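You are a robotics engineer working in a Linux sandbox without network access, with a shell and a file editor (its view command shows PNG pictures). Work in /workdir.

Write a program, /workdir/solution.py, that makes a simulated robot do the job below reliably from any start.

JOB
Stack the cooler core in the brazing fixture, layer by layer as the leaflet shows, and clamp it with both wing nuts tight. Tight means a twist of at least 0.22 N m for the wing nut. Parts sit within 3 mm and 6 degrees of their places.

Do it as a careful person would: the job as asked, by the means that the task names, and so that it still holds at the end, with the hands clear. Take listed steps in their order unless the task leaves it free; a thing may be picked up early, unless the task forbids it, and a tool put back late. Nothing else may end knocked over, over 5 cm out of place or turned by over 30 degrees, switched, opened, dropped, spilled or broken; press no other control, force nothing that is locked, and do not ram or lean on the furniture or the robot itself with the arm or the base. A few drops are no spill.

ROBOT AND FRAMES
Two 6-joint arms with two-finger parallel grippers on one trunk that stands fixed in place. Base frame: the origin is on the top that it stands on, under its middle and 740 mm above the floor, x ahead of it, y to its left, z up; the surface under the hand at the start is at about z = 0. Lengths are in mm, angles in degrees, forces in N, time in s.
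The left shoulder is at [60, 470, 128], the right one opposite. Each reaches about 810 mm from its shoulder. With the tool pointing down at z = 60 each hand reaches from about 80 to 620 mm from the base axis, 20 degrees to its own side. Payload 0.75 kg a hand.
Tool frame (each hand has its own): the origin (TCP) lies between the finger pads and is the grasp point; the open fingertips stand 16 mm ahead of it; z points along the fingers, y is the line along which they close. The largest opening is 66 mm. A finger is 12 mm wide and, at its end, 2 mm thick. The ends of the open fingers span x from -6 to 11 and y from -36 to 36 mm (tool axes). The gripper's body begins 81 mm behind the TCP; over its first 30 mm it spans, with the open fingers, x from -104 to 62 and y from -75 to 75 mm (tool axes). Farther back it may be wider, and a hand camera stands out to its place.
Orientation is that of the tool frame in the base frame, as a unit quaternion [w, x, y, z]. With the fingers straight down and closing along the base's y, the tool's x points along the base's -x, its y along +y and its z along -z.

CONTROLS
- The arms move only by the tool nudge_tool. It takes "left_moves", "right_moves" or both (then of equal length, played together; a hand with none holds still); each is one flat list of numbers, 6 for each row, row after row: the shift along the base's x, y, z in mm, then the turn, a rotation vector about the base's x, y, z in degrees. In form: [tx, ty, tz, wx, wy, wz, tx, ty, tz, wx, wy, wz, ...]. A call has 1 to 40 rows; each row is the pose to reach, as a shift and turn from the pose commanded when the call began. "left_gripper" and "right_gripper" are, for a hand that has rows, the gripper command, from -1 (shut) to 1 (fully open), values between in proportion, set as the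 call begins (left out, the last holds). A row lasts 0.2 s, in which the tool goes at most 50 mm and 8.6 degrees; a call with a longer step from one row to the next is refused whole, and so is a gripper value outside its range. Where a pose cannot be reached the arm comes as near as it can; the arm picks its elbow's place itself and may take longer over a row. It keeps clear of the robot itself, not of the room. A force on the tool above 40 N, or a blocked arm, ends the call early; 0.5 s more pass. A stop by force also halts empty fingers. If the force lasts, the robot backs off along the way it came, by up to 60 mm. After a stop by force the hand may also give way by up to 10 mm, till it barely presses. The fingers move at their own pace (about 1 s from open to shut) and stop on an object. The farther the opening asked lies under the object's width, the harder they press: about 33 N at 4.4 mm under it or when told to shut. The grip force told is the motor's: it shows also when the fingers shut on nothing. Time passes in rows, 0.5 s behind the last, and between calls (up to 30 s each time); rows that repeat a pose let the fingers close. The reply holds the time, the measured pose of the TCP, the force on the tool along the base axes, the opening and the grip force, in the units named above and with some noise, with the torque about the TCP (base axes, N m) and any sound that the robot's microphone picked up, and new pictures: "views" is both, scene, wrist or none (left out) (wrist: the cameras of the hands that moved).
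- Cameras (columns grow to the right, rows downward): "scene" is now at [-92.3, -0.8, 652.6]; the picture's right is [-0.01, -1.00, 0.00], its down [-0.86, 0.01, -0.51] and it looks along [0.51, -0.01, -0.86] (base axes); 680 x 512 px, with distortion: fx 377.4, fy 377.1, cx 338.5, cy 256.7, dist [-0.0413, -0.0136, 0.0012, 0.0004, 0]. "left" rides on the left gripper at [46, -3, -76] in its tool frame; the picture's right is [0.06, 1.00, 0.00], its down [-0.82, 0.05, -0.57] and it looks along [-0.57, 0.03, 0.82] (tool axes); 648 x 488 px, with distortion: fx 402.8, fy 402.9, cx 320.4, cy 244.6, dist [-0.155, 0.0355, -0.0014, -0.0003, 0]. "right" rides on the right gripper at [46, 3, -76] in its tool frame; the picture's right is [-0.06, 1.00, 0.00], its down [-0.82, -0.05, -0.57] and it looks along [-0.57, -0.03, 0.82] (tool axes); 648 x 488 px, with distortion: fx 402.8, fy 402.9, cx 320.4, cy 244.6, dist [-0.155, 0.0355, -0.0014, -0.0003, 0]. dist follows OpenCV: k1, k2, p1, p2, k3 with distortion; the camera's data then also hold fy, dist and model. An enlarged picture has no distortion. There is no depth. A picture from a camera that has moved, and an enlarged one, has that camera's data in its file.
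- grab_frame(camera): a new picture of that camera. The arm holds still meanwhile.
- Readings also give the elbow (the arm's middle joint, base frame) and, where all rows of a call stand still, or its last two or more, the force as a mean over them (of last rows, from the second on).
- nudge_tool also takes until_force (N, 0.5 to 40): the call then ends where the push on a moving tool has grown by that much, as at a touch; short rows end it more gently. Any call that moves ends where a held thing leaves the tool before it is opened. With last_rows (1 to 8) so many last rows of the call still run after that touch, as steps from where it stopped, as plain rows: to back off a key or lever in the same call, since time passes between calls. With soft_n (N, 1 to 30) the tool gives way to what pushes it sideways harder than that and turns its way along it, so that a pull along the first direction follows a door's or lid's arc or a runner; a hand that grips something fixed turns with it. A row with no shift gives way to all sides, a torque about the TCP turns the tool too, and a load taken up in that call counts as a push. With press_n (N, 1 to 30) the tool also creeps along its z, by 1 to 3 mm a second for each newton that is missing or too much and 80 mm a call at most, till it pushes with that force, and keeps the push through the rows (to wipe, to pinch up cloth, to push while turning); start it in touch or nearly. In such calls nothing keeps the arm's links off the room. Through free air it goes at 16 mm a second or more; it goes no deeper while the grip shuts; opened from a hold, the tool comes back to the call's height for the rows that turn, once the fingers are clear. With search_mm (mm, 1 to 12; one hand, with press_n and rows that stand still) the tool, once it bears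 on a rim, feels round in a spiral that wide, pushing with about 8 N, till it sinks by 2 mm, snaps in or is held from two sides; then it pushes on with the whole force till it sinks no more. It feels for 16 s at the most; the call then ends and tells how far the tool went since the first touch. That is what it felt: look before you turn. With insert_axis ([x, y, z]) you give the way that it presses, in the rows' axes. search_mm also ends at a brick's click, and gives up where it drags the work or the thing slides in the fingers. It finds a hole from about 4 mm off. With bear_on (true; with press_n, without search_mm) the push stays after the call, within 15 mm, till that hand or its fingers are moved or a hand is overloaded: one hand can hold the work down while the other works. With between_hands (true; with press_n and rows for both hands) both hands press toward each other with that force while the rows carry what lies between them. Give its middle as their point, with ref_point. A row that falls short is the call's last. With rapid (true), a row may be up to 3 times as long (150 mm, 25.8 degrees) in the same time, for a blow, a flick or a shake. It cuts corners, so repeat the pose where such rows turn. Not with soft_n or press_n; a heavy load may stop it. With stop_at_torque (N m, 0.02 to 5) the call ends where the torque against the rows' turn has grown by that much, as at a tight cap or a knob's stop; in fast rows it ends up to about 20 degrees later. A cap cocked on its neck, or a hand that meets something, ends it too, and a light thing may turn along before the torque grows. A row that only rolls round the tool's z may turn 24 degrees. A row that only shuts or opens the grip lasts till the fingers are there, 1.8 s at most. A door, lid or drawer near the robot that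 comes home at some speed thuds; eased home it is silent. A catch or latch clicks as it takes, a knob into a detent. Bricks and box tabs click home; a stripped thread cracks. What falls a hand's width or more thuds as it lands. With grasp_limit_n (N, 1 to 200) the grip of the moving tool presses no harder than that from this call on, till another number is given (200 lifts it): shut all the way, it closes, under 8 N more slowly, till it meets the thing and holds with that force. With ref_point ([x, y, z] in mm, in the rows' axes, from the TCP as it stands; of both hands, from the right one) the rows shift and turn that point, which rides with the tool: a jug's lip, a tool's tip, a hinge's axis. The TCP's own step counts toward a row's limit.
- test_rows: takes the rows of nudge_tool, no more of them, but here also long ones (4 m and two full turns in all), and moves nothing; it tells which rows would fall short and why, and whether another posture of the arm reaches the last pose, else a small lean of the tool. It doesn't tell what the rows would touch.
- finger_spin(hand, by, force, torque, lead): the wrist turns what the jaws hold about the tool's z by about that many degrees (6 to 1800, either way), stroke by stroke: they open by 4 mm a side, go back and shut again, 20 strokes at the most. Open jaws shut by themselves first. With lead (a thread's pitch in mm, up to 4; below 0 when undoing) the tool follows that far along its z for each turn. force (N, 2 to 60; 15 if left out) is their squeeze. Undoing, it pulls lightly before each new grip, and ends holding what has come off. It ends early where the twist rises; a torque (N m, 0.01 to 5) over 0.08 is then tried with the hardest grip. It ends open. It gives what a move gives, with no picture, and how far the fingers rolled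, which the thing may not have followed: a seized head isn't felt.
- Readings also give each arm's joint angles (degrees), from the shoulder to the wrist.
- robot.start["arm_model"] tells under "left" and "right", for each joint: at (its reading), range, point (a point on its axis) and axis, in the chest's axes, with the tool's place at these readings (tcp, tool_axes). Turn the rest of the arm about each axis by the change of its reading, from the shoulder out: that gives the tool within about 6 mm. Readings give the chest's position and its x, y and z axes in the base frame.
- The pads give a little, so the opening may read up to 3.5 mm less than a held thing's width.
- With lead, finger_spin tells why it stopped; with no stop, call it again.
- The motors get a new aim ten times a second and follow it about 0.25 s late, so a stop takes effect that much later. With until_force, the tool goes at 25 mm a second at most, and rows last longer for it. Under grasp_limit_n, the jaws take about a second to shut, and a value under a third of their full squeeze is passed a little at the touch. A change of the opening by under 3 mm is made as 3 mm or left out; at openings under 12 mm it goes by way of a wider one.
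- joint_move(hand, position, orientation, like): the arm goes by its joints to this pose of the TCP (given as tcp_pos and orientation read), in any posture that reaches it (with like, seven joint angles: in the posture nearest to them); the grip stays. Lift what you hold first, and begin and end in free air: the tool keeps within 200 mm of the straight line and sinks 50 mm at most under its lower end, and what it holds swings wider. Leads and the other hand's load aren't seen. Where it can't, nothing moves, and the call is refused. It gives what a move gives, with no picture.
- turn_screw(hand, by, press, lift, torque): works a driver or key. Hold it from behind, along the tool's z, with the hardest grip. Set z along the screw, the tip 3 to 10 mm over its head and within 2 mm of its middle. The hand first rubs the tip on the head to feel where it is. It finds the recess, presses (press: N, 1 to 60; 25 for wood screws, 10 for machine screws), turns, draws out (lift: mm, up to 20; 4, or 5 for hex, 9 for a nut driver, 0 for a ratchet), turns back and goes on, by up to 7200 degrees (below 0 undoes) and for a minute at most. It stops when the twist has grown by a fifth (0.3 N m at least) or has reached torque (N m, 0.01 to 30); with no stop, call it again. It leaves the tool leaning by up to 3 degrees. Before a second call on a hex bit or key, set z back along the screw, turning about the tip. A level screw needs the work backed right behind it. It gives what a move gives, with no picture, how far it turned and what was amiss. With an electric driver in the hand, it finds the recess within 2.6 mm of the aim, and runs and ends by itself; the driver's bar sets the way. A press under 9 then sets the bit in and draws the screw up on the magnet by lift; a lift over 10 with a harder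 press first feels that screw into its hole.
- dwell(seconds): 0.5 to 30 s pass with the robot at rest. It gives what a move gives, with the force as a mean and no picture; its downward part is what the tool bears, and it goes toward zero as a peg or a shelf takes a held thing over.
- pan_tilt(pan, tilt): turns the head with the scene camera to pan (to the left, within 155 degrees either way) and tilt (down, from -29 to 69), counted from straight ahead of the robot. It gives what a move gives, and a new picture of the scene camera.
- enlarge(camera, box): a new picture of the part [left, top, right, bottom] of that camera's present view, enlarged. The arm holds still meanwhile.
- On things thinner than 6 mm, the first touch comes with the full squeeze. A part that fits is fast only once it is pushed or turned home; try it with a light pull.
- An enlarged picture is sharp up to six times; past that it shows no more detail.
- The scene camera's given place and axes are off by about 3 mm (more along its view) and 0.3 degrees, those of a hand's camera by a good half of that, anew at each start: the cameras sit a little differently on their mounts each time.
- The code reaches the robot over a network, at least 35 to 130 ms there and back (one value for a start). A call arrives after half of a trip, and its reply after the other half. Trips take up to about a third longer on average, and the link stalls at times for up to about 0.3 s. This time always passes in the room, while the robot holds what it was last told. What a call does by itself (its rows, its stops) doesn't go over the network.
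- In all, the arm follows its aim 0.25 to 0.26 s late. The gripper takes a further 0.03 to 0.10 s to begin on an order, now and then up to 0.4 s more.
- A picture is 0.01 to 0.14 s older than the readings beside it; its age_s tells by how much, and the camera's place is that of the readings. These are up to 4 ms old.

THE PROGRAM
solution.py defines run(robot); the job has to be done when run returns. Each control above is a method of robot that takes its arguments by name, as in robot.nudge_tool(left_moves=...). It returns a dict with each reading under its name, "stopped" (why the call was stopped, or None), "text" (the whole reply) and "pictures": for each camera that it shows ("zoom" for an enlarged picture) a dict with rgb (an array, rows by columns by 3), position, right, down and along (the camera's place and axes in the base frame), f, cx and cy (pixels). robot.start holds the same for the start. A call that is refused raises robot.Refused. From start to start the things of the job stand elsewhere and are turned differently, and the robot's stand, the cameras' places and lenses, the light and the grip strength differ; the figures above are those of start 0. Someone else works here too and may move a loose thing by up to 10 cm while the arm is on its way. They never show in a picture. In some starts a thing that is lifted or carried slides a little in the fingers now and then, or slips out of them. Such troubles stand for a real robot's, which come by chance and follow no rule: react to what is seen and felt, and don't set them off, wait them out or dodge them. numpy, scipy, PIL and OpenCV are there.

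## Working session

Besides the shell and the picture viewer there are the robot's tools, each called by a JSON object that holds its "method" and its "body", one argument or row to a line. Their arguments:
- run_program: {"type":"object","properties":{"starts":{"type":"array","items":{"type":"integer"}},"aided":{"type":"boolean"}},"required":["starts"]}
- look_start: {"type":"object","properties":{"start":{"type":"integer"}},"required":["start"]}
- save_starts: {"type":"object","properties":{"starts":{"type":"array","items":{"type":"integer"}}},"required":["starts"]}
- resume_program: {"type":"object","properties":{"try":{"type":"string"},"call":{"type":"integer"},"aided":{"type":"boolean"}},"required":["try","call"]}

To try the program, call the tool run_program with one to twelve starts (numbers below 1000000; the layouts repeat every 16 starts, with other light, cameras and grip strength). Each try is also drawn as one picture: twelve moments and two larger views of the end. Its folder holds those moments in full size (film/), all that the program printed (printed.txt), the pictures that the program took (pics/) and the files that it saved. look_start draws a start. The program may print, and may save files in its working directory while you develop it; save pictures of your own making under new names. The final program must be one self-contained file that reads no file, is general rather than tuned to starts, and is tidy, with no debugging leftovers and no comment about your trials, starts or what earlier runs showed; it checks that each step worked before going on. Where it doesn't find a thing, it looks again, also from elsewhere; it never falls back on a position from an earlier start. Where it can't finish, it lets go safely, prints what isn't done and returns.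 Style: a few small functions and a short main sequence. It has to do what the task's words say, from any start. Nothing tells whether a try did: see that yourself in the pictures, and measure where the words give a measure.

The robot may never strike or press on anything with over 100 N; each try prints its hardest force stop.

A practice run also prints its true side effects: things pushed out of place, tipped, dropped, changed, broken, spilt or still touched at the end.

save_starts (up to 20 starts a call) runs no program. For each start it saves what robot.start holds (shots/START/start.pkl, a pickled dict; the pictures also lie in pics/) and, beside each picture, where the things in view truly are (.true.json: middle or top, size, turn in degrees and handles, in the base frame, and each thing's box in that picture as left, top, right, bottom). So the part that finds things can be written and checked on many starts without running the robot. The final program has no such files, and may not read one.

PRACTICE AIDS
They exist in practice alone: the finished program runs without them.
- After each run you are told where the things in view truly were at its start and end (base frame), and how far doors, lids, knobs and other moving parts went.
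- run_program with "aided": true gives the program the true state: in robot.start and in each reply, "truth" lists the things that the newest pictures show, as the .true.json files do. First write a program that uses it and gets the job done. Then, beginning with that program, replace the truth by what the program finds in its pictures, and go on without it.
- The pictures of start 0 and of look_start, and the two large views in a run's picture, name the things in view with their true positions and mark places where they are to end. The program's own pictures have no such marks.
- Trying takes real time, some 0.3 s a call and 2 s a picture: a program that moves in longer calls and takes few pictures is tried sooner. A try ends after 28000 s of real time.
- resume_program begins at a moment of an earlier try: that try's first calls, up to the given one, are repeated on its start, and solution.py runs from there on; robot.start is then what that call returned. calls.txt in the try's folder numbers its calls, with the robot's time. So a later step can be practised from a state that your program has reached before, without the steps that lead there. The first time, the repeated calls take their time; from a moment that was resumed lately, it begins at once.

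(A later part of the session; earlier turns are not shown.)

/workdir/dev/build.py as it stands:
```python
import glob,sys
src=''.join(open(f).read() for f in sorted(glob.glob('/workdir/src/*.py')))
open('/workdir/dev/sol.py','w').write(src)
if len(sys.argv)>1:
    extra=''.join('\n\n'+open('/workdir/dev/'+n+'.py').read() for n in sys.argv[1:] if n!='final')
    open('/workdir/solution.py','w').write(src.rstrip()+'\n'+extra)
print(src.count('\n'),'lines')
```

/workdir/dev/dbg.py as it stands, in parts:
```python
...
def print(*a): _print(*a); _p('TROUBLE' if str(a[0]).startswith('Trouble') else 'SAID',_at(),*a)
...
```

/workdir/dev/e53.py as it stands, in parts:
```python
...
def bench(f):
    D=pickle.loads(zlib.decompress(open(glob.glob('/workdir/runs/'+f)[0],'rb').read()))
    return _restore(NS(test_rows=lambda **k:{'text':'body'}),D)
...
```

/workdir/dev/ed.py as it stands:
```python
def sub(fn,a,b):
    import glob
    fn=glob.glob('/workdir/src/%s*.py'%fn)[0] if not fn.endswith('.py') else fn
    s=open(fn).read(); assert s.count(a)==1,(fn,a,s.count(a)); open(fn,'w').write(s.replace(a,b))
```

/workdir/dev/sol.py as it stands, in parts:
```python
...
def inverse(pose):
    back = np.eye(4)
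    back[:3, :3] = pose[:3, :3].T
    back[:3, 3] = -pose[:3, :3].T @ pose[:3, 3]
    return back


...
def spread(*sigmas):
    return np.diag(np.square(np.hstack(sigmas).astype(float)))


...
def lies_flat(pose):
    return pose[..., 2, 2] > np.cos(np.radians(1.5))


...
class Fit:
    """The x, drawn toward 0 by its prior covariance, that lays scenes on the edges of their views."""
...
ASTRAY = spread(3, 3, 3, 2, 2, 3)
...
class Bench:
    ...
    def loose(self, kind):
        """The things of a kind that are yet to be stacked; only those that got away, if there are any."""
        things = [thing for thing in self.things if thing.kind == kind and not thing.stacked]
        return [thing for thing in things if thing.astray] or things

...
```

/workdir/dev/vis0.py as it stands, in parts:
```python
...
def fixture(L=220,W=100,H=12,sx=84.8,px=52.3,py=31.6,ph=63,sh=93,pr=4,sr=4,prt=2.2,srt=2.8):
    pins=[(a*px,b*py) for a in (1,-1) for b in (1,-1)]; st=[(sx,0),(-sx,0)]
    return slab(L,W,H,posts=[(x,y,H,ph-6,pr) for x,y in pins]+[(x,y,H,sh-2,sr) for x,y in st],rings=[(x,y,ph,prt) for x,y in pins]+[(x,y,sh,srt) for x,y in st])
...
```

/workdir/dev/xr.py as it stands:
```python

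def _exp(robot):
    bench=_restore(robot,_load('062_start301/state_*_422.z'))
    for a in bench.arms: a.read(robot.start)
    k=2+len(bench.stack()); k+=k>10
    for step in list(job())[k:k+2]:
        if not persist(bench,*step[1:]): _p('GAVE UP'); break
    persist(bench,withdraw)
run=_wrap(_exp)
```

```bash
cd /workdir; cat src/60_bench*; cat src/90_main*
```

```text
# ---------------------------------------------------------------- the bench, and where a hand fits

TRAVEL_HEIGHT, LOOK_HEIGHT = 140, 30
MOST_STRAIN = 11.8  # N m that a shoulder surely lifts
MOST_COST = 120  # a dearer plan would run the fingers into something
MOST_LEAN = {1: 42, -1: 52}  # with the hand's camera on top and underneath
SPARE = np.array([7, 7, 4, 7, 7, 7])  # degrees that a plan leaves to each joint's limit
HALF_TURN = flat(yaw=180)


def both_ways(pose):
    return pose, pose @ HALF_TURN


def lowest(thing, pose):
    return apply(pose, thing.shape.points)[:, 2].min()


def lattice(corners, spacing):
    """Points all through a body that is given by its eight corners."""
    points = np.reshape(corners, (2, 2, 2, 3)).astype(float)
    for axis in range(3):
        ends = np.moveaxis(points, axis, 0)
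        count = int(np.linalg.norm(ends[1] - ends[0], axis=-1).max() / spacing[axis]) + 2
        points = np.moveaxis(np.linspace(ends[0], ends[1], count), 0, axis)
    return points.reshape(-1, 3)


FINGER_POINTS = np.vstack([lattice(FINGER, (6, 6, 3)), lattice(KNUCKLE, (7, 7, 30))])
BODY_POINTS = np.vstack([lattice(HAND_CAMERA, (7, 7, 30)), lattice(HAND_BODY, (8, 8, 90))])


class Hold:
    """A way to grip a thing: the tool's pose in its frame, the width between the jaws, and what it costs."""

    def __init__(self, kind, offset, lean, roll=0, shallow=False, crosswise=False, leeway=12):
        self.width = SIZES[kind][not crosswise]
        self.opening = min(self.width + (8 if kind == 'narrow fin' else 14), FULL_GAP)
        roll *= np.degrees(np.arcsin(7.5 / self.opening))
        height = (4.3 if roll else -2 if shallow else GRIPS[kind][0]) + 5.15 * abs(np.sin(np.radians(lean)))
        self.pose = (flat(yaw=90 * crosswise) @ frame((offset, 0, height), (roll, 0, 0))
                     @ pointing_down(0, 0, 0, 0, lean) @ frame(-TIP))
        self.cost = (lean / 10) ** 2 + (offset / leeway) ** 2 + 6 * bool(roll) + 2 * shallow + crosswise


def holds(thing, rough, sliding):
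    """The holds that suit the fixture, or also rougher ones that only serve to bring a thing nearer; cheapest first."""
    kind, farthest = thing.kind, 70 if sliding else 60 if rough and (thing.astray or thing.weight < 0.5) else 20
    leeway = 40 if sliding else 7 if kind == 'pressure bar' else 12 if farthest == 20 else 20
    offsets = {'wing nut': [0], 'short bar': [-3, 3]}.get(kind, np.linspace(-farthest, farthest, 7 if farthest == 60 else 5))
    leans = range(-40, 41, 5) if rough else [0] if kind == 'wing nut' else range(-25, 26, 5)
    rolls = (0, -1, 1) if rough and kind not in ON_RACK else [0]
    found = [Hold(kind, *choice, leeway=leeway) for choice in product(offsets, leans, rolls, {False, kind in ON_RACK})]
    if rough and kind == 'short bar':
        found += [Hold(kind, offset, lean, crosswise=True) for offset, lean in product((0, -18, 18), leans)]
    return sorted(found, key=lambda hold: hold.cost)


Plan = namedtuple('Plan', 'cost thing arm hold start end sliding', defaults=[None] * 6)


class Bench:
    """The robot, the things of the job, and a map of how high everything stands."""

    def __init__(self, robot):
        self.robot, self.arms = robot, [Arm(robot, hand) for hand in ('left', 'right')]
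        self.head, self.things, self.fixture, self.frame, self.before = None, [], None, None, None
        self.unknown, self.room = np.zeros(MAP_SIZE), np.full(MAP_SIZE, np.inf)

    def set_up(self):
        """Maps the table and ties both arms to that map."""
        for arm in self.arms:
            arm.park()
            if not any(arm.find_mount(picture) for picture in arm.first_pictures()):
                raise Trouble(f'the {arm.hand} camera does not show its fingers')
        self.head, self.things, self.fixture = Head(self.robot), [], None
        views = self.head.tiles()
        self.head.level(views, take_stock(TopView(views), []))
        self.survey(views)
        if 'fixture' in missing(self.things):
            raise Trouble('the fixture is not to be seen')
        self.fixture = next(thing for thing in self.things if thing.kind == 'fixture')
        if self.fixture.pose[0, 1] < 0:
            self.fixture.pose = self.fixture.pose @ HALF_TURN
        self.frame = apply(self.fixture.pose, self.fixture.shape.points)
        locate(self.close_up(), self.fixture, spread(1, 1, 0.3, 0.05, 0.05, 0.5))
        for arm in self.arms:
            self.calibrate(arm)

    def survey(self, views=None):
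        """Maps the table anew with both arms out of the way."""
        for arm in self.arms:
            arm.park()
        top = TopView(views or self.head.tiles())
        self.things = take_stock(top, [thing for thing in self.things if thing.stacked or thing.astray
                                       or thing is self.fixture or top.likeness(thing.kind, thing.pose) > 0.6])
        self.unknown = np.minimum(grown(top.tallest_unknown(), 2), np.maximum(self.unknown, 25 if self.fixture else 200))
        self.room = cv2.distanceTransform((np.maximum(self.unknown, self.heights()) < 100).astype(np.uint8),
                                          cv2.DIST_L2, 5)

    def look_around(self):
        """Looks from above, with the hands' cameras, for the things that the head does not show."""
        for arm in self.arms:
            for x, y, yaw in ((200, 330, 0), (420, 400, 0), (480, 150, 0), (250, 30, 0), (330, 300, -180)):
                pose = pointing_down(x, y * arm.side, 220, yaw * arm.side, 15)
                if missing(self.things) and arm.joints_for(pose, spare=SPARE) is not None:
                    arm.travel(pose)
                    take_stock(TopView([arm.picture()]), self.things)
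            arm.park()

    def close_up(self):
        return self.head.close_up(apply(self.fixture.pose, self.fixture.shape.points))

    def overview(self):
        """The table and the fixture, in the same two pictures each time. Notes where the fixture has got to."""
        for arm in self.arms:
            arm.park()
        views, seen = [self.head.picture(), self.head.close_up(self.frame)], copy(self.fixture)
        if locate(views[1], seen, spread(8, 8, 0.05, 0.02, 0.02, 4), self.stack()) is None:
            raise Trouble('the fixture is not where it was')
        shift = seen.pose @ inverse(self.fixture.pose)
        if np.linalg.norm(step_between(self.fixture.pose, seen.pose) * (1, 1, 0, 0, 0, 1.5)) > 1.2:
            for thing in (self.fixture, *self.stack()):
                thing.pose = shift @ thing.pose
        return views

    def vacate(self, thing):
        """Masks the place that a thing has left in the last overview, so that it won't count as a change."""
        for view in self.before if not thing.astray else ():
            view.cover(apply(inverse(view.pose) @ thing.pose, thing.shape.points), 3)

    def calibrate(self, arm):
        """Lets an arm take its bearings from several sides."""
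        (x, y), side = self.fixture.pose[:2, 3], arm.side
        matched = 0
        for place in [(x, y + 130 * side, 230, -90 * side, 0), (x + 140, 200 * side, 200, 0, 0),
                      (x + 30, 330 * side, 180, -90 * side, -15), (x, y + 50 * side, 150, -90 * side, 10),
                      (x + 120, 170 * side, 160, -150 * side, 0), (x + 170, 280 * side, 160, -40 * side, 15)]:
            if arm.joints_for(pointing_down(*place), spare=SPARE) is not None:
                arm.travel(pointing_down(*place))
                matched += arm.take_bearings(self.landmarks())
        arm.park()
        if matched < 3:
            raise Trouble(f'the {arm.hand} arm did not find its bearings')

    def landmarks(self):
        return [thing for thing in self.things if thing.sure and not thing.astray]

    def stack(self):
        return [thing for thing in self.things if thing.stacked]

    def loose(self, kind):
        """The things of a kind that are yet to be stacked; only those that got away, if there are any."""
        things = [thing for thing in self.things if thing.kind == kind and not thing.stacked]
        return [thing for thing in things if thing.astray] or things

    def bodies(self, without, sunk=0):
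        """The bodies of the known things but one; those of the fixture's base and the stack may be sunk."""
        return [apply(raised(thing.pose, -sunk * (thing.stacked or body is SHAPES['fixture'].bodies[0])), body)
                for thing in self.things if thing is not without for body in thing.shape.bodies]

    def heights(self, without=None):
        """The map of what a hand keeps clear of. The base and the stack are sunk, as the fingers touch their tops."""
        return grown(relief([post(x, y, ring) for x, y, rings in ROBOT for ring in rings] + self.bodies(without, 8)), 2)

    def hover(self, arm, pose):
        """The nearest pose at travelling height, within reach, where the hand has room to turn."""
        shifts = np.array([(x, y, TRAVEL_HEIGHT - pose[2, 3]) for x, y in product(range(-200, 201, 10), repeat=2)])
        poses = np.repeat(pose[None], len(shifts), 0)
        poses[:, :3, 3] += shifts
        fine = (arm.stretch(poses) < 590) & (self.room[cells(poses[:, :3, 3] - 90 * pose[:3, 2])] > 135)
        return poses[np.argmin(np.linalg.norm(shifts, axis=1) + 1e3 * ~fine)]

    def overhang(self, hold, place):
        """A fine for fingers that stand over the fin beside a short bar's place."""
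        bar, finger = apply(inverse(self.fixture.pose), [place[:3, 3], apply(place @ hold.pose, TIP - (0, 0, 9))])
        return 5 * max(0, 77.5 - abs(finger[0])) * (np.hypot(abs(bar[0]) - 75, bar[1]) < 2)

    def effort(self, arm, hold, place, rise, heights, weight):
        """What it costs an arm to come down on a place with a weight, the last part straight; inf if it can't."""
        pose = place @ hold.pose
        high = raised(pose, rise)
        if max(arm.stretch(pose), arm.stretch(high)) > 603:
            return np.inf
        hover = self.hover(arm, high)
        postures = [arm.joints_for(p, spare=SPARE) for p in (pose, high, hover)]
        if (any(joints is None or arm.strain(joints, weight) > MOST_STRAIN for joints in postures)
                or np.ptp(postures, axis=0).max() > 100):
            return np.inf
        hand = np.vstack([BODY_POINTS, *on_jaws(FINGER_POINTS, hold.opening)])
        way = [apply(high, hand) + share * (hover - high)[:3, 3] for share in np.linspace(0, 1, 6)]
        points = np.array([apply(pose, hand), *way])
        known, unknown = (ground[cells(points)] > np.maximum(points[..., 2] - 3, 0)
                          for ground in (heights, self.unknown))
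        if known[:, :len(BODY_POINTS)].any() or points[0, :, 2].min() < -3.5 or points[0, :len(BODY_POINTS), 2].min() < 5:
            return np.inf
        for x, y, rings in ROBOT:
            inward = np.r_[(x, y) - apply(pose, (0, 0, -75))[:2], 0]
            distance = np.linalg.norm(inward)
            if distance < rings[0][1] + 100 and arm.meets_body([hover, *frame(inward * 6 / distance) @ [high, raised(pose, -8)]]):
                return np.inf
        straight = max(0, 45 - min(joints[ELBOW] for joints in postures[:2])) / 15
        repeats = sum(np.linalg.norm(row_between(tried, pose)) < 8 for tried in arm.tried)
        touches = 30 * known.any() + known.sum() + 4 * unknown.any() + unknown.sum() / 50
        return straight ** 2 + 2 * repeats + touches + self.overhang(hold, place)

    def plan(self, thing, start, goal, rise=LOOK_HEIGHT, rough=False, sliding=False):
        """The cheapest way to carry or slide a thing between two poses."""
        best, heights, weight = Plan(MOST_COST), self.heights(without=thing), 0 if sliding else thing.weight
        for hold, arm in product(holds(thing, rough, sliding), self.arms):
            if hold.cost >= best.cost:
                break
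            starts = [(self.effort(arm, hold, pose, LOOK_HEIGHT, heights, weight), pose) for pose in both_ways(start)]
            if hold.cost + min(map(first, starts)) < best.cost:
                ends = [(self.effort(arm, hold, pose, rise, heights, weight), pose) for pose in both_ways(goal)]
                for (taking, taken), (leaving, left) in (zip if sliding else product)(starts, ends):
                    best = min(best, Plan(hold.cost + taking + leaving, thing, arm, hold, taken, left, sliding), key=first)
        return best

    def bare(self, thing, margin):
        """A test of whether a thing would have bare table round it at a pose."""
        taken = grown(np.uint8(np.maximum(self.unknown, self.heights(without=thing)) > 0), margin)
        taken[:-MAP_CORNER[0]] = 1  # behind the head
        outline = lattice(block(*thing.size), (10, 10, 99))
        return lambda pose: not taken[cells(apply(pose, outline))].any()

    def free_spots(self, thing):
        """Bare places on the table for a thing, those that both arms reach best coming first."""
        spots = [flat(x, y, 0, yaw) for x, y, yaw in product(range(160, 480, 20), range(-300, 301, 20), (0, 45, 90, 135))]
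        return sorted(filter(self.bare(thing, 16), spots), key=lambda spot: max(arm.stretch(spot @ DOWN) for arm in self.arms))

    def slides(self, thing):
        """Places to which a thing can be slid over bare table, as near to each arm as may be."""
        bare, spots = self.bare(thing, 6), []
        for step in circle(0, 0, 0, 10):
            spots += takewhile(bare, (frame(step * count) @ thing.pose for count in range(1, 21)))
        return [spot for arm in self.arms
                for spot in sorted(spots, key=lambda spot: max(arm.stretch(spot @ DOWN), 440))[:9:4]]

    def relays(self, thing):
        """Plans that only bring a thing to a handier place."""
        if thing.weight > 2:
            yield from (self.plan(thing, thing.pose, spot, rough=True, sliding=True) for spot in self.slides(thing))
        if thing.astray:
            yield self.plan(thing, thing.pose, thing.home, rough=True)
        if thing.kind != 'thin sheet':
            yield from (self.plan(thing, thing.pose, spot, rough=True) for spot in self.free_spots(thing)[:40:5])


# ---------------------------------------------------------------- the job

TRIES = 9


def withdraw(bench):
    """Draws both hands back and lays down what one still holds."""
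    for arm in bench.arms:
        if arm.held is None and 3 < arm.gap < FULL_GAP - 4:
            arm.set_gap(arm.gap + 11)
        if arm.pose[2, 3] < TRAVEL_HEIGHT - 10 or arm.halted:
            rise(bench, arm, STUD_TOP + 25)
        if arm.held:
            put_back(bench, arm)
    for arm in bench.arms:
        arm.park()


def keep_kinds(known, things):
    """Gives the plates that were found anew the kinds of those lost ones that lay nearest."""
    lost, found = ([plate for plate in these if plate.kind in ON_RACK and plate not in those]
                   for these, those in ((known, things), (things, known)))
    distances = [np.sum((old.pose - new.pose)[:2, 3] ** 2) for old, new in product(lost, found)]
    for old, new in zip(*linear_sum_assignment(np.reshape(distances, (len(lost), len(found))))):
        found[new].kind = lost[old].kind


def recover(bench):
    """Clears the hands and finds out anew where everything lies."""
    withdraw(bench)
    for thing in bench.things:
        if thing.astray:
            track_down(bench, thing)
    if bench.fixture:
        known = bench.things
        bench.overview()
        bench.survey()
        bench.look_around()
        keep_kinds(known, bench.things)
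        for thing in known if bench.before else ():
            if thing not in bench.things and thing.kind in missing(bench.things):
                bench.vacate(thing)
                track_down(bench, thing)
                thing.astray = True
                bench.things.append(thing)


def persist(bench, step, *details):
    """Tries a step again and again, with a new look at the table after each failure. Tells whether it worked."""
    for arm in bench.arms:
        arm.tried = []
    for attempt in range(TRIES):
        try:
            if attempt:
                recover(bench)
            step(bench, *details)
            return True
        except (Trouble, bench.robot.Refused) as trouble:
            print(f'Trouble: {trouble}.')
    return False


def job():
    """The steps in their order, each with its name."""
    yield 'find the things', Bench.set_up
    yield 'sort the plates', sort_plates
    level = BASE_TOP
    for number, layer in enumerate(LAYERS, 1):
        for part in layer:
            yield f'lay a {part.kind} in layer {number}', stack_part, part, level
        if layer is NARROW:
            yield 'seat the narrow fin', seat_fin, level
        level += SIZES[part.kind][2]
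    yield 'put the right wing nut on', put_nut_on, STUD_X
    yield 'put the left wing nut on', put_nut_on, -STUD_X
    yield 'run the right wing nut down', tighten_nut, STUD_X, level, SNUG
    yield 'tighten the left wing nut', tighten_nut, -STUD_X, level, TIGHT
    yield 'tighten the right wing nut', tighten_nut, STUD_X, level, TIGHT
    yield 'check the left wing nut again', tighten_nut, -STUD_X, level, TIGHT


def run(robot):
    bench, steps = Bench(robot), list(job())
    while steps and persist(bench, *steps[0][1:]):
        steps.pop(0)
    persist(bench, withdraw)
    if steps:
        print(f'Giving up. Not done: {"; ".join(step[0] for step in steps)}.')
    else:
        print('The core is stacked and both wing nuts are tight.')
```

```bash
cd /workdir; cat src/50_arm*; cat dev/r.py; cat dev/x9.py; cat dev/e53.py | head -60
```

```text
# ---------------------------------------------------------------- the arms

DOWN = frame(turn=(0, 180, 0))
JOINTS = [0, 1, 3, 4, 5, 6]
WAIST, SHOULDER, ELBOW, ROLL, PITCH, SPIN = range(6)
FULL_GAP = 66.0
SCATTER = np.array([0.06, 0.12, 0.08, 0.08, 0.08, 0.08])
LAGS = np.array([(-0.15, 0.1), (-0.05, 0.6), (0, 0.7), (-0.12, 0.12), (-0.15, 0.2), (-0.18, 0.12)])
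STIFFNESS = np.array([150, 150, 150, 20, 20, 20])  # N m a radian
FIRST_DOUBT = spread(1.5, 1.5, 1.5, 2.5, 2.5, 2, [3] * 3, [1.5] * 3, [0.2] * 3)


def pointing_down(x, y, z, yaw=0, lean=0):
    return flat(x, y, z, yaw) @ DOWN @ frame(turn=(0, lean, 0))


class Chain:
    """An arm's links, as its model tells them."""

    def __init__(self, model, chest):
        self.zero, self.limits, self.axes = (np.array(model[key])[JOINTS] for key in ('at', 'range', 'axis'))
        self.limits[[ELBOW, PITCH], 0] = 19, 6  # neither may straighten
        self.axes /= np.linalg.norm(self.axes, axis=1, keepdims=True)
        self.pivots = np.array(model['point'])[JOINTS] + chest
        self.tool = from_axes(model['tool_axes'], np.add(model['tcp'], chest))
        self.sense = np.sign(self.axes[SPIN] @ self.tool[:3, 2])

    def motion(self, joints):
        """The tool's pose, and its shift and turn along the base's axes for a degree of each joint."""
        pose, axes, pivots = np.eye(4), [], []
        for axis, pivot, angle in zip(self.axes, self.pivots, joints - self.zero):
            axes.append(pose[:3, :3] @ axis)
            pivots.append(apply(pose, pivot))
            link = frame(turn=axis * angle)
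            link[:3, 3] = pivot - link[:3, :3] @ pivot
            pose = pose @ link
        pose = pose @ self.tool
        return pose, np.c_[np.radians(np.cross(axes, pose[:3, 3] - pivots)), axes].T

    def pose(self, joints):
        return self.motion(joints)[0]

    def solve(self, pose, joints=None):
        """The joints for a pose, next to the given ones or else with the elbow up; None if out of reach."""
        if joints is None:
            bearing = pose[:3, 3] - self.pivots[WAIST]
            joints = np.array([np.degrees(np.arctan2(bearing[1], bearing[0])) * self.axes[WAIST, 2], 10, 80, 0, 80, 0])
            start = self.pose(joints)
            joints[SPIN] = step_between(start, pose)[5] * self.sense
        for _ in range(25):
            now, slopes = self.motion(joints)
            step = np.linalg.solve(slopes.T @ slopes + 1e-4 * np.eye(6), slopes.T @ row_between(now, pose))
            joints = joints + step * min(1, 25 / (np.abs(step).max() + 1e-9))
            if np.abs(step).max() < 1e-3:
                return joints
        return None


class Arm:
    """One arm with its gripper and camera. Its poses are the true ones, in the head camera's map.

    The errors of its readings are six joint offsets, a shift of its foot and six of the camera's mount.
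    A joint rests anywhere between two lags behind its aim, and moves only once the aim has passed one.
    """

    def __init__(self, robot, hand):
        self.robot, self.hand, self.side = robot, hand, 1 if hand == 'left' else -1
        self.chain = Chain(robot.start['arm_model'][hand], robot.start['chest position'])
        self.errors, self.doubt, self.lags = np.zeros(15), FIRST_DOUBT, LAGS
        self.held, self.hold, self.grip, self.halted, self.asked, self.tried = None, None, None, False, {}, []
        self.read(robot.start)
        self.aim = self.joints
        self.mount = inverse(self.chain.tool) @ View(robot.start['pictures'][hand]).pose

    def read(self, reply):
        self.reply, self.gap = reply, reply[f'{self.hand}_finger_gap']
        told = frame(reply[f'{self.hand}_tcp_pos'])
        told[:3, :3] = Rotation.from_quat(np.roll(reply[f'{self.hand}_orientation'], -1)).as_matrix()
        joints = np.array(reply[f'{self.hand}_joint angles'])[JOINTS]
        pose, slopes = self.chain.motion(joints)
        self.joints = joints + np.linalg.solve(slopes.T @ slopes + np.eye(6), slopes.T @ row_between(pose, told))

    def pose_at(self, joints, errors=None):
        errors = self.errors if errors is None else errors
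        return frame(errors[6:9]) @ self.chain.pose(joints + errors[:6])

    @property
    def pose(self):
        return self.pose_at(self.joints)

    def joints_for(self, pose, near=None, spare=1):
        """The readings at which the tool truly has that pose; None if it can't, with some degrees to spare."""
        joints = self.chain.solve(frame(-self.errors[6:9]) @ pose, None if near is None else near + self.errors[:6])
        if joints is None:
            return None
        joints -= self.errors[:6]
        if near is None:
            joints[SPIN] = (joints[SPIN] + 180) % 360 - 180
        room = np.minimum(joints - self.chain.limits[:, 0], self.chain.limits[:, 1] - joints)
        return joints if (room > spare).all() else None

    def need(self, pose, near=None):
        joints = self.joints_for(pose, near)
        if joints is None:
            raise Trouble(f'the {self.hand} arm does not reach {pose[:3, 3].round()}')
        return joints

    # ------------------------------------------------------------ moving

    def sag(self, joints):
        """How far each joint yields to a weight of 1 N on the tool."""
        return -np.degrees(np.degrees(self.chain.motion(joints)[1][2]) / 1000 / STIFFNESS)

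    def strain(self, joints, weight):
        """The torque on the shoulder, in N m, from the arm itself and a weight on the tool."""
        own = np.sin(np.radians(joints[SHOULDER] + np.array([11.3, joints[ELBOW]]))) @ (6.8, 4.15)
        return own + weight * np.radians(self.sag(joints)[SHOULDER]) * STIFFNESS[SHOULDER]

    def lags_at(self, joints):
        """How far each joint rests behind its aim after a turn up and down; both grow with the load."""
        carried = self.sag(joints) * (self.held.weight if self.held else 0)
        own = np.outer(np.arange(6) == SHOULDER, (0.04, 0.235)) * self.strain(joints, 0)
        return self.lags + own + carried[:, None]

    def moves(self, aims):
        """A list of joint aims as the robot's rows."""
        rows = np.array([row_between(self.chain.pose(self.aim), self.chain.pose(aim)) for aim in aims])
        for before, turn in zip(rows[:, 3:], rows[1:, 3:]):
            if np.linalg.norm(turn - before) > 180:
                turn -= 360 * turn / np.linalg.norm(turn)
        return {f'{self.hand}_moves': rows.ravel().tolist()}

    def meets_body(self, poses):
        """Asks whether the robot would stop the arm short of its own body on a way through some poses."""
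        key = poses[-1].round(2).tobytes(), self.held is None
        if key not in self.asked:
            if self.held is None and self.gap < FULL_GAP - 3:
                self.set_gap(FULL_GAP)
            aims = [self.joints_for(pose) for pose in poses]
            self.asked[key] = any(aim is None for aim in aims) or 'body' in self.robot.test_rows(
                **self.moves([*np.linspace(self.aim, aims[0], 5)[1:], *aims[1:]]))['text']
        return self.asked[key]

    def send(self, aims, **options):
        """Plays a list of joint aims, one row each. Gives why the robot stopped, or None."""
        for begin in range(0, len(aims), 20):
            part, lag = aims[begin:begin + 20], self.joints - self.aim
            self.read(self.robot.nudge_tool(**self.moves(part), **options))
            self.aim = part[-1]
            stopped = self.reply['stopped'] or ('it fell short' if 'out of reach' in self.reply['text'] else None)
            if stopped:
                self.aim, self.halted = self.joints - lag, True
            if self.held and ('left the tool' in (stopped or '') or self.gap < self.hold.width / 2):
                self.lose(f'slipped out of the {self.hand} hand')
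            if stopped:
                return stopped
        return None

    def lose(self, how):
        """Gives the held thing up, to be looked for anew."""
        lost, self.held = self.held, None
        lost.astray, lost.pose = True, self.pose @ self.grip
        raise Trouble(f'the {lost.kind} {how}')

    def jump(self, joints):
        """Goes by the joints to an aim that is told outright, so that the aim is known again."""
        pose = self.chain.pose(joints)
        self.read(self.robot.joint_move(
            hand=self.hand, position=pose[:3, 3].tolist(), like=np.insert(joints, 2, 0).tolist(),
            orientation=np.roll(Rotation.from_matrix(pose[:3, :3]).as_quat(), 1).tolist()))
        self.aim, self.halted = joints, False

    def follow(self, path, push=None, **options):
        """Leads the joints along a path of readings with their lags taken up, then slackens the aim against creep.

        Where the tool may touch something, push is how hard it bears down, in N. Elsewhere, what is
        left of the way tells how the lags have changed.
        """
        turns = np.diff(np.vstack([self.joints, path]), axis=0)
        moving = np.abs(turns).sum(0) > 0.04
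        edge = np.arange(6), (turns[-2:].sum(0) < 0).astype(int)
        slack = self.lags_at(path[-1]).mean(1)
        lag, taut = self.joints - self.aim, np.where(moving, self.lags_at(path[-1])[edge], slack)
        taut -= self.sag(path[-1]) * (push or 0)
        shares = np.minimum(np.arange(1, len(path) + 1) / np.ceil(len(path) / 3), 1)
        aims = [joints - lag - (taut - lag) * share for joints, share in zip(path, shares)]
        if stopped := self.send(aims + [aims[-1]] * 3 + [path[-1] - slack], **options):
            raise Trouble(f'the {self.hand} arm was stopped: {stopped}')
        if push is None and not self.halted:
            left, rates = np.clip(self.joints - path[-1], -1, 1) * moving, np.full((6, 2), 0.25)
            rates[edge] = 0.6
            self.lags = np.clip(self.lags + rates * left[:, None], LAGS - 0.5, LAGS + 0.5)

    def line(self, goal, pace):
        """The joints along a straight line to a pose, eased at both ends, with rows of up to pace mm."""
        start, row = self.pose, row_between(self.pose, goal)
        count = int(np.ceil(1.57 * max(np.linalg.norm(row[:3]) / pace, np.linalg.norm(row[3:]) / 7)))
        path = [self.joints]
        for share in eased(count):
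            pose = frame(turn=row[3:] * share) @ start
            pose[:3, 3] = start[:3, 3] + row[:3] * share
            path.append(self.need(pose, path[-1]))
        return path[1:]

    def glide(self, goal, pace=25, **options):
        self.follow(self.line(goal, pace), **options)

    def swing(self, start, end):
        """The joints on the way between two postures, never lower than the line between the tool's heights."""
        ends = self.pose_at(start), self.pose_at(end)
        poses = [self.pose_at(start + (end - start) * share) for share in np.linspace(0, 1, 9)]
        rows = np.array([row_between(a, b) for a, b in zip(poses, poses[1:])])
        size = max(np.linalg.norm(rows[:, :3], axis=1).max() / 40, np.linalg.norm(rows[:, 3:], axis=1).max() / 7)
        path = []
        for share in eased(int(np.ceil(1.57 * 8 * size))):
            joints = start + (end - start) * share
            pose = self.pose_at(joints)
            lack = ends[0][2, 3] * (1 - share) + ends[1][2, 3] * share - pose[2, 3]
            higher = self.joints_for(raised(pose, lack), joints) if lack > 0.1 else None
            path.append(joints if higher is None else higher)
        return path

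    def travel(self, goal, **options):
        self.follow(self.swing(self.joints, self.need(goal)), **options)

    def trim(self, goal, within=0.6, rounds=4, **options):
        """Nudges those joints that bring the fingertips nearest to their goal in spite of their scatter."""
        weights = np.array([1, 1, 0.25, 0.5, 0.5, 1])
        for _ in range(rounds):
            error = row_between(self.pose @ frame(TIP), goal @ frame(TIP)) * weights
            if np.linalg.norm(error) < within:
                break
            slopes = self.chain.motion(self.joints + self.errors[:6])[1]
            slopes[:3] += np.radians(np.cross(slopes[3:].T, self.pose[:3, :3] @ TIP)).T
            slopes *= weights[:, None]
            steps = [np.linalg.lstsq(slopes * moving, error, rcond=None)[0] for moving in product((0, 1), repeat=6)]
            step = min(steps[1:], key=lambda step: np.sum((slopes @ step - error) ** 2)
                       + np.sum((slopes * SCATTER * (np.abs(step) > 1e-6)) ** 2))
            self.follow([self.joints + step], **options)

    def reach(self, goal, pace=25, **options):
        self.glide(goal, pace, **options)
        self.trim(goal)

    @property
    def spin(self):
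        """The last joint's angle, counted the way that a nut is screwed on."""
        return self.joints[SPIN] * self.chain.sense

    def spin_to(self, spin, pace, **options):
        """Waits for the jaws, then turns the last joint alone. Gives why the robot stopped, or None."""
        angle = spin - self.spin
        turns = np.r_[0, 0, np.linspace(0, angle, int(np.ceil(abs(angle) / pace)) + 1), angle]
        return self.send(list(self.aim + np.outer(turns * self.chain.sense, np.arange(6) == SPIN)), **options)

    def set_gap(self, gap, **options):
        self.send([self.aim] * 2, **self.jaws(gap), **options)

    def jaws(self, gap):
        return {f'{self.hand}_gripper': float(np.clip(2 * gap / FULL_GAP - 1, -1, 1))}

    def park(self):
        joints = self.need(pointing_down(230, 520 * self.side, 260))
        if np.abs(joints - self.joints).max() > 8:
            self.follow(self.swing(self.joints, joints), **self.jaws(FULL_GAP))
            self.jump(self.aim)

    def stretch(self, poses):
        """How far the wrist is from the shoulder at a pose."""
        return np.linalg.norm(poses[..., :3, 3] - 200 * poses[..., :3, 2] - self.chain.pivots[SHOULDER], axis=-1)

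    # ------------------------------------------------------------ seeing

    def camera(self, errors=None):
        """The hand camera's pose in the tool's frame."""
        errors = self.errors if errors is None else errors
        return frame(errors[9:12], errors[12:]) @ self.mount

    def picture(self):
        """A picture from the hand with the fingers masked; the readings are renewed from its place."""
        view = View(self.robot.grab_frame(camera=self.hand)['pictures'][self.hand])
        self.joints = self.chain.solve(view.pose @ inverse(self.mount), self.joints)
        for body in on_jaws(FINGER, self.gap) + on_jaws(KNUCKLE, self.gap):
            view.cover(apply(inverse(self.camera()), body), 5)
        view.pose = self.pose @ self.camera()
        return view

    def hide_in(self, view):
        """Masks the gripper in a view of the head camera."""
        for body in [*on_jaws(FINGER, self.gap), HAND_RAIL, HAND_BODY * (1, 0.35, 1)]:
            view.cover(apply(inverse(view.pose) @ self.pose, body), 6)
        return view

    def first_pictures(self):
        yield self.robot.start['pictures'][self.hand]
        yield self.robot.grab_frame(camera=self.hand)['pictures'][self.hand]

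    def find_mount(self, picture):
        """Measures how the camera sits on the gripper from where the fingertips show."""
        fingers = Shape(*on_jaws(FINGER, self.gap))

        def scene(x):
            return [(fingers, inverse(self.camera(np.r_[np.zeros(9), x])), 1)]
        self.errors, self.doubt = np.zeros(15), FIRST_DOUBT.copy()
        view, sight = View(picture), np.r_[self.mount[:3, 2], 0, 0, 0]
        view.open[250:] = 0
        prior = self.doubt[9:, 9:] + np.outer(3 * sight, 3 * sight)
        guess = search(view, scene, prior, (8, 5, 3))
        fit = max((Fit([(view, scene)], prior, guess + shift * sight) for shift in range(-6, 7, 2)), key=Fit.quality)
        if fit.quality() > 0.55:
            self.errors[9:], self.doubt[9:, 9:] = fit.x, fit.covariance + spread([0.15] * 3, [0.02] * 3)
        return fit.quality() > 0.55

    def take_bearings(self, things):
        """Compares a picture with the map and corrects the errors by it. Tells whether they matched."""
        view = self.picture()
        back = inverse(view.pose)
        slopes = np.array([step_between(view.pose, self.pose_at(self.joints, errors) @ self.camera(errors)) / 0.01
                           for errors in self.errors + np.eye(15) / 100]).T
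        prior = slopes @ self.doubt @ slopes.T + spread([0.4] * 3, [0.08] * 3)
        marks = [(t.shape, back @ t.pose, 0 if 'fin' in t.kind else 1) for t in things]

        def scene(x):
            undo = inverse(frame(x[:3], x[3:]))
            return [(shape, undo @ pose, weight) for shape, pose, weight in marks]
        fit = Fit([(view, scene)], prior, search(view, scene, prior))
        if fit.quality() > 0.6:
            gain = self.doubt @ slopes.T @ np.linalg.inv(prior)
            self.errors = self.errors + gain @ fit.x
            self.doubt = self.doubt - gain @ (prior - fit.covariance) @ gain.T
        return fit.quality() > 0.6


def eased(count):
    """Shares of a way, from just past 0 to 1, that begin and end slowly."""
    return (1 - np.cos(np.linspace(0, np.pi, max(count, 1) + 1)[1:])) / 2

"""r.py RUN CALL NSTEPS [extras]: builds solution.py to go on from a saved state"""
import sys,os
run,call,n=sys.argv[1:4]
open('xr.py','w').write('''
def _exp(robot):
    bench=_restore(robot,_load('%s/state_*_%s.z'))
    for a in bench.arms: a.read(robot.start)
    k=2+len(bench.stack()); k+=k>10
    for step in list(job())[k:k+%s]:
        if not persist(bench,*step[1:]): _p('GAVE UP'); break
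    persist(bench,withdraw)
run=_wrap(_exp)
'''%(run,call,n))
os.system('python3 build.py dbg %s xr'%' '.join(sys.argv[4:]))
TRIES=4
run=_wrap(run)
from e34 import *
from e34 import _unpack
from types import SimpleNamespace as NS
exec('def _restore'+open('dbg.py').read().split('def _restore')[1].split('def _tip')[0]); _B=[0]
def bench(f):
    D=pickle.loads(zlib.decompress(open(glob.glob('/workdir/runs/'+f)[0],'rb').read()))
    return _restore(NS(test_rows=lambda **k:{'text':'body'}),D)
if __name__=='__main__':
  for f in('048_start252/state_nut_786.z','035_start218/state_nut_830.z'):
    b=bench(f); nut=b.loose('wing nut')[0]; H=b.heights(without=nut); t=time.time()
    for a in b.arms: a.asked={}; a.gap=66
    P=sorted(((h.cost+b.effort(a,h,nut.pose,30,H,0),a,h) for h,a in product(lying_holds(nut),b.arms)),key=first)
    print(f,time.time()-t,nut.pose[:3,3],nut.pose[:3,2],nut.pose[:3,1])
    for c,a,h in P[:4]: T=nut.pose@h.pose; print(' %.1f %.1f'%(c,h.cost),a.hand,apply(T,TIP),T[:3,2],'lean %.0f'%np.degrees(np.arctan2(T[2,0],-T[2,2])))
    for (c,_,h),a in product([P[0],[p for p in P if (nut.pose@p[2].pose)[:3,1]@(nut.pose@P[0][2].pose)[:3,1]<0][0]],b.arms):
        tool=h.pose; lean=np.degrees(np.arctan2(tool[2,0],-tool[2,2])); tp=frame(turn=tool[:3,1]*(np.clip(lean,-52,42)-lean)); tp=raised(tp,-apply(tp,nut.shape.points)[:,2].min())
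        S=[p@tp for s in (nut.home,*b.free_spots(nut)[:100:5]) for p in both_ways(s)]
        E=np.array([b.effort(a,h,s,30,H,0) for s in S]); print(a.hand,'lean %.0f tilt %.0f'%(lean,np.degrees(np.arccos(tp[2,2]))),np.sort(E)[:12], (E<8).sum(),len(E))
```

```bash
cd /workdir; cat src/45_hunt*; sed -n 1,140p src/20_shapes.py | grep -n -A22 "^SIZES" | head -70; tail -30 runs/066_start333/printed.txt; ls runs/066_start333/*.z runs/066_start324/*.z
```

```text
# ---------------------------------------------------------------- finding a thing that lies anyhow

ASTRAY = spread(3, 3, 3, 2, 2, 3)


def changes(view, before):
    """Clues to a thing: a view with maps of its new edges, by direction, and a last one of where it has changed."""
    change = np.log(view.image + 25) - np.log(before.image + 25)
    change = cv2.blur(np.abs(change - np.median(change, axis=(0, 1))).mean(2), (3, 3))
    edges = [np.maximum(new - grown(old, 1), 0) for new, old in zip(view.edge_maps(), before.edge_maps())]
    return view, edges + [np.where(before.open, np.clip(change / 0.08 - 0.4, 0, 1), np.float32(0.3))]


def features(view, thing):
    """Clues to a thing: a view with maps of its edges, by direction, and a last one of where stripes show a fin."""
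    edges = view.edge_maps()
    stripes = cv2.morphologyEx(np.max(edges, axis=0), cv2.MORPH_CLOSE, np.ones((7, 7)))
    return view, edges + [cv2.morphologyEx(stripes, cv2.MORPH_OPEN, np.ones((11, 11))) * (thing.kind in CRESTS)]


def looked_up(view, maps, which, pixels):
    at = np.clip(pixels + 0.5, 0, view.size - 1).astype(int)
    return maps[which, at[..., 1], at[..., 0]] * (view.margin(pixels) > 0)


def placed(poses, points):
    return np.swapaxes(poses[:, :3, :3] @ points.T + poses[:, :3, 3:], 1, 2)


def agreement(thing, poses, view, maps):
    """For many poses of a thing at once: how well a view's clues show its edges, and its area with a border."""
    shape, poses = thing.shape, inverse(view.pose) @ poses
    points, along, edge = shape.along_edges(np.arange(len(shape.starts)), shape.lengths.sum() / 90)
    starts, scale = view.pixels(placed(poses, points)), view.focal[0] / poses[:, 2, 3:]
    runs = view.pixels(placed(poses, points + along)) - starts
    eyes = np.c_[-np.einsum('nji,nj->ni', poses[:, :3, :3], poses[:, :3, 3]), np.ones(len(poses))]
    lengths = np.linalg.norm(runs, axis=2) + 1e-9
    shown, border = (lengths / scale * mask[:, edge] for mask in (shape.shown(eyes), shape.bordering(eyes)))
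    across = np.round(np.arctan2(runs[..., 0], -runs[..., 1]) / np.pi * 8).astype(int) % 8
    edges = looked_up(view, maps, across, starts) - 0.1 * (view.margin(starts) > 0)
    out = runs[..., ::-1] * (1, -1) * (3 * scale / lengths)[..., None]
    out *= np.sign((out * (starts - starts.mean(1, keepdims=True))).sum(2, keepdims=True))
    area = looked_up(view, maps, 8, starts - out) - 0.7 * looked_up(view, maps, 8, starts + out)
    return (edges * shown).sum(1) / (0.5 * shown.sum(1) + 28) + 0.6 * (area * border).sum(1) / (border.sum(1) + 5)


def plausibility(thing, poses, ground):
    """For many poses of a thing at once: a fine for sinking into the ground, and a prize for lying flat on it."""
    inner = np.maximum(np.subtract(thing.size, 8), 0)
    underside = placed(poses, lattice(block(*inner[:2], 0), (20, 20, 99))[::2])
    gaps = underside[..., 2] - ground[cells(underside)]
    sunk = np.clip(-gaps, 0, 10).mean(1) + np.maximum(-placed(poses, thing.shape.points)[..., 2].min(1), 0)
    hovering = np.minimum(np.abs(np.percentile(gaps, 15, axis=1)), np.abs(poses[:, 2, 3] - RACK_TOP) + 1)
    return lies_flat(poses) * (0.3 - 0.04 * np.minimum(hovering, 8)) - 0.05 * sunk


def motions(shifts, turns):
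    poses = np.tile(np.eye(4), (len(shifts), 1, 1))
    poses[:, :3, :3], poses[:, :3, 3] = turns.as_matrix(), shifts
    return poses


def first_guesses(thing, evidence, ground, around, reach, random, count=24000):
    """Poses of a thing's middle near a point, mostly where the pictures have changed; every other one lies flat."""
    places = random.normal(around[:2], reach, (8 * count, 2))
    places = np.c_[places, ground[cells(places)] + thing.size[2] / 2 + 60 * random.random(len(places)) ** 4]
    odds = 0.02 + sum(looked_up(view, maps, 8, view.pixels(apply(inverse(view.pose), places))) for view, maps in evidence)
    turns = np.c_[random.uniform(0, 360, count), random.laplace(0, 20, (count, 2)) * (np.arange(count) % 2)[:, None]]
    return motions(random.choice(places, count, p=odds / odds.sum()), Rotation.from_euler('ZYX', turns, degrees=True))


def hunt(thing, evidence, ground, around, reach):
    """The pose near a point that agrees best with the clues of several views; many guesses improve side by side."""
    random, middle, poses = np.random.default_rng(), frame((0, 0, -thing.size[2] / 2)), None
    radii = np.sqrt(np.sum(np.square(thing.size)) - np.square(thing.size)) / 2

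    def merits(poses):
        return (sum(agreement(thing, poses @ middle, *clues) for clues in soft) + plausibility(thing, poses @ middle, ground)
                - 0.03 * ((poses[:, :2, 3] - around[:2]) ** 2).sum(1) / reach ** 2)
    for tolerance, count in ((8, 200), (5, 75), (3, 30), (1.5, 10), (0.8, 3)):
        soft = [(view, softened(maps, tolerance * view.focal[0] / np.linalg.norm(view.pose[:3, 3] - around)))
                for view, maps in evidence]
        poses = first_guesses(thing, soft, ground, around, reach, random) if poses is None else poses
        poses = poses[np.argsort(-np.hstack([merits(part) for part in np.array_split(poses, 6)]))]
        poses = np.vstack([poses[lies_flat(poses)][:count], poses[~lies_flat(poses)][:count]])
        for _ in range(5):
            brood = np.repeat(poses, 1200 // count, 0)
            steps = random.normal(size=(len(brood), 6)) * tolerance * 0.6 * random.lognormal(0, 0.7, (len(brood), 1))
            steps[::1200 // count], steps[lies_flat(brood), 3:5] = 0, 0
            brood = brood @ motions(steps[:, :3], Rotation.from_rotvec(steps[:, 3:] / radii))
            poses = brood[merits(brood).reshape(len(poses), -1).argmax(1) + np.arange(0, len(brood), 1200 // count)]
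    best = poses[merits(poses).argmax()]
    alike = [frame(turn=turn) for turn in Rotation.create_group('O').as_rotvec(degrees=True)]
    alike = [best @ turn for turn in alike if np.allclose(np.abs(turn[:3, :3]) @ thing.size, thing.size)]
    return (best if thing.kind == 'wing nut' else max(alike, key=lambda pose: pose[2, 2])) @ middle
78:SIZES = {
79-    'fixture': (220, 100, BASE_TOP), 'thick plate': (160, 54, 5), 'thin sheet': (160, 54, 1.5),
80-    'wide fin': (139, 54, 10), 'narrow fin': (160, 33, 10), 'short bar': (10, 54, 10),
81-    'long bar': (160, 10, 10), 'graphite block': (160, 54, 10), 'pressure bar': (200, 28, 10),
82-    'wing nut': (17, 40, 20),
83-}
84-GRIPS = {  # the fingertips' height above the underside, and the squeeze and the weight in N
85-    'thick plate': (-4.5, 200, 1.15), 'thin sheet': (-7, 20, 0.35), 'wide fin': (1.5, 12, 0.3),
86-    'narrow fin': (3, 12, 0.2), 'short bar': (1.5, 25, 0.15), 'long bar': (4.5, 200, 0.4),
87-    'graphite block': (1.5, 25, 1.5), 'pressure bar': (1.5, 200, 4.3), 'wing nut': (4, 12, 0.2),
88-}
89-ON_RACK = ('thick plate', 'thin sheet')
90-CRESTS = {'wide fin': (0, 30), 'narrow fin': (1, 8)}  # the axis across them, and their number
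91-WING = [(6.2, 2.9), (12.5, 2.9), (20, 13.1), (18.6, 19.2), (12.4, 19.2), (6.2, 10.6)]
92-SHAPES = {kind: Shape(block(*size)) for kind, size in SIZES.items()} | {
93-    'fixture': Shape(
94-        block(*SIZES['fixture']),
95-        *[post(x, y, (BASE_TOP, 4), (PIN_TOP - 5, 4), (PIN_TOP, 2.1))
96-          for x, y in product((-52, 52), (-31.75, 31.75))],
97-        *[post(x, 0, (BASE_TOP, 4), (STUD_TOP - 1.5, 4), (STUD_TOP, 2.9)) for x in (-STUD_X, STUD_X)]),
98-    'wide fin': Shape(block(133.6, 54, 10)),
99-    'narrow fin': Shape(block(160, 28.4, 10)),
100-    'short bar': Shape(block(9.6, 53.6, 9.6) + (0, 0, 0.2)),
Trouble: the wide fin slipped out of the left hand.
Trouble: no arm could bring the wide fin to its place.
Trouble: no arm could bring the wide fin to its place.
Trouble: no arm could bring the wide fin to its place.
Trouble: the jaws closed to 18 mm on the wide fin.
Trouble: no arm could bring the wide fin to its place.
Trouble: no arm could bring the wide fin to its place.
Trouble: no arm could bring the wide fin to its place.
Trouble: no arm could bring the wide fin to its place.
Giving up. Not done: lay a wide fin in layer 2; lay a short bar in layer 2; lay a thin sheet in layer 3; lay a long bar in layer 4; lay a narrow fin in layer 4; lay a long bar in layer 4; seat the narrow fin; lay a thin sheet in layer 5; lay a short bar in layer 6; lay a wide fin in layer 6; lay a short bar in layer 6; lay a thick plate in layer 7; lay a graphite block in layer 8; lay a pressure bar in layer 9; put the right wing nut on; put the left wing nut on; run the right wing nut down; tighten the left wing nut; tighten the right wing nut; check the left wing nut again; probe; probe.
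calls 371 real 1928 s
runs/066_start324/state_end_590.z
runs/066_start324/state_longbar_259.z
runs/066_start324/state_longbar_335.z
runs/066_start324/state_longbar_364.z
runs/066_start324/state_longbar_393.z
runs/066_start324/state_longbar_422.z
runs/066_start324/state_longbar_451.z
runs/066_start324/state_longbar_481.z
runs/066_start324/state_longbar_511.z
runs/066_start324/state_longbar_540.z
runs/066_start324/state_longbar_569.z
runs/066_start324/state_narrowfin_306.z
runs/066_start324/state_shortbar_122.z
runs/066_start324/state_shortbar_192.z
runs/066_start324/state_thickplate_80.z
runs/066_start324/state_thinsheet_227.z
runs/066_start324/state_trouble_350.z
runs/066_start324/state_trouble_379.z
runs/066_start324/state_trouble_408.z
runs/066_start324/state_trouble_437.z
runs/066_start324/state_trouble_467.z
runs/066_start324/state_trouble_497.z
runs/066_start324/state_trouble_526.z
runs/066_start324/state_trouble_555.z
runs/066_start324/state_widefin_157.z
runs/066_start333/state_drag_210.z
runs/066_start333/state_drag_230.z
runs/066_start333/state_drag_250.z
runs/066_start333/state_drag_310.z
runs/066_start333/state_drag_330.z
runs/066_start333/state_drag_350.z
runs/066_start333/state_drag_370.z
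runs/066_start333/state_end_370.z
runs/066_start333/state_hunt_190.z
runs/066_start333/state_hunt_210.z
runs/066_start333/state_hunt_230.z
runs/066_start333/state_hunt_250.z
runs/066_start333/state_hunt_290.z
runs/066_start333/state_hunt_310.z
runs/066_start333/state_hunt_330.z
runs/066_start333/state_hunt_350.z
runs/066_start333/state_shortbar_115.z
runs/066_start333/state_thickplate_80.z
runs/066_start333/state_trouble_184.z
runs/066_start333/state_trouble_210.z
runs/066_start333/state_trouble_230.z
runs/066_start333/state_trouble_250.z
runs/066_start333/state_trouble_283.z
runs/066_start333/state_trouble_310.z
runs/066_start333/state_trouble_330.z
runs/066_start333/state_trouble_350.z
runs/066_start333/state_widefin_143.z
runs/066_start333/state_widefin_210.z
runs/066_start333/state_widefin_230.z
runs/066_start333/state_widefin_250.z
runs/066_start333/state_widefin_270.z
runs/066_start333/state_widefin_310.z
runs/066_start333/state_widefin_330.z
runs/066_start333/state_widefin_350.z
runs/066_start333/state_widefin_370.z
```

```bash
cd /workdir/dev; cp -r ../src src_066; python3 - <<'E'
from ed import sub
sub('70', "    doubt = spread(4, 4, 1 if thing.sure else 3, 0.3, 0.3, 3) if lies_flat(thing.pose) else ASTRAY\n",
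"    lengthwise = np.clip(2 + len(arm.tried), 4, 10)  # the search widens from try to try\n    doubt = spread(lengthwise, 4, 1 if thing.sure else 3, 0.3, 0.3, 3) if lies_flat(thing.pose) else ASTRAY\n")
sub('30', """            rest = max(fits, key=merit).x[1:]
            fits += [Fit([(view, scene)], doubt, np.r_[x, rest]) for x in np.linspace(-2, 2, 11) * np.sqrt(doubt[0, 0])]
""", """            rest, far = max(fits, key=merit).x[1:], 2 * np.sqrt(doubt[0, 0])
            fits += [Fit([(view, scene)], doubt, np.r_[x, rest]) for x in np.linspace(-far, far, max(11, int(1.3 * far)))]
""")
E
cat e34.py | head -20; cat > e70.py <<'E'
from e53 import *
np.set_printoptions(precision=2,suppress=True,linewidth=150)
for n in (210,230,250,270,310,330,350,370):
    b=bench(f'066_start333/state_widefin_{n}.z'); t=b.loose('wide fin')[0]
    P=inverse(b.fixture.pose)@t.pose
    print(n,t.astray,'pos',P[:3,3],'x',P[:3,0],'y',P[:3,1],'z',P[:3,2])
print(b.fixture.pose)
E
python3 build.py dbg x0; python3 e70.py; ls ../runs/066_start333 | grep -v state | head -30
```

```text
from d import *
import zlib,re
exec(open('dbg.py').read().split('def _unpack')[1].join(['def _unpack','']).split('def _save')[0])
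def state(f):
    D=pickle.loads(zlib.decompress(open(f,'rb').read())); th=[]
    for d in D['things']: t=Thing(d['kind'],d['pose']); t.__dict__.update(d); th.append(t)
    return D,th,[t for t in th if t.kind=='fixture'][0]
if __name__=='__main__':
  rows=[]
  for run in sorted(glob.glob('/workdir/runs/035_start*')):
    done=set()
    for f in sorted(glob.glob(run+'/state_shortbar_*.z'),key=lambda f:int(f.split('_')[-1][:-2])):
        D,th,fx=state(f); st=[t for t in th if t.stacked]
        if len(st) not in(3,11) or len(st) in done: continue
        done.add(len(st)); v=_unpack(D['before'][1]); v.open[:]=1; z=17 if len(st)==3 else 40
        xs,ys=np.meshgrid(np.arange(-85,85,1/6),np.arange(-6,6,1/2))
        im=v.colours(v.pixels(apply(inverse(v.pose)@fx.pose,np.dstack([xs,ys-12,0*xs+z+10])))); im=np.clip(255*(im/255)**.8,0,255).astype(np.uint8)
        im=np.hstack([im[:,:250],im[:,-250:]]); im=cv2.resize(im,None,fx=2,fy=1.3); cv2.putText(im,run[-3:],(0,14),0,.5,(255,0,0),1)
        for x in (-69.5+1,69.5+1): c=int((x+85)*12) if x<0 else int(1000-(85-x)*12); im[:8,c]=(255,0,0)
        rows.append(im)
2019 lines
210 True pos [-21.28  41.64  40.71] x [-0.86 -0.5   0.12] y [ 0.03 -0.29 -0.96] z [ 0.52 -0.81  0.26]
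230 True pos [-21.09  41.42  40.88] x [-0.86 -0.5   0.11] y [ 0.04 -0.29 -0.96] z [ 0.51 -0.82  0.27]
250 True pos [-20.77  41.51  41.12] x [ 0.86  0.5  -0.1 ] y [-0.05  0.27  0.96] z [ 0.51 -0.82  0.26]
270 True pos [-20.35  41.64  41.13] x [ 0.86  0.5  -0.12] y [-0.04  0.3   0.95] z [ 0.51 -0.81  0.28]
310 True pos [-16.77  40.22  42.21] x [ 0.91  0.41 -0.08] y [-0.03  0.25  0.97] z [ 0.42 -0.88  0.24]
330 True pos [-15.52  41.05  41.64] x [ 0.9   0.42 -0.09] y [-0.01  0.25  0.97] z [ 0.43 -0.87  0.23]
350 True pos [-16.96  40.3   42.18] x [ 0.9   0.42 -0.09] y [-0.02  0.25  0.97] z [ 0.43 -0.87  0.23]
370 True pos [-16.44  40.65  42.37] x [-0.92 -0.4   0.03] y [ 0.07 -0.22 -0.97] z [ 0.39 -0.89  0.23]
[[ -0.     1.     0.   261.93]
 [ -1.    -0.     0.    67.19]
 [  0.    -0.     1.    -0.15]
 [  0.     0.     0.     1.  ]]
calls.txt
film
film.png
fit001.jpg
fit002.jpg
fit003.jpg
fit004.jpg
fit005.jpg
fit006.jpg
fit007.jpg
fit008.jpg
fit009.jpg
fit010.jpg
fit011.jpg
fit012.jpg
fit013.jpg
fit014.jpg
fit015.jpg
fit016.jpg
fit017.jpg
fit018.jpg
fit019.jpg
fit020.jpg
fit021.jpg
fit022.jpg
fit023.jpg
fit024.jpg
fit025.jpg
fit026.jpg
fit027.jpg
```

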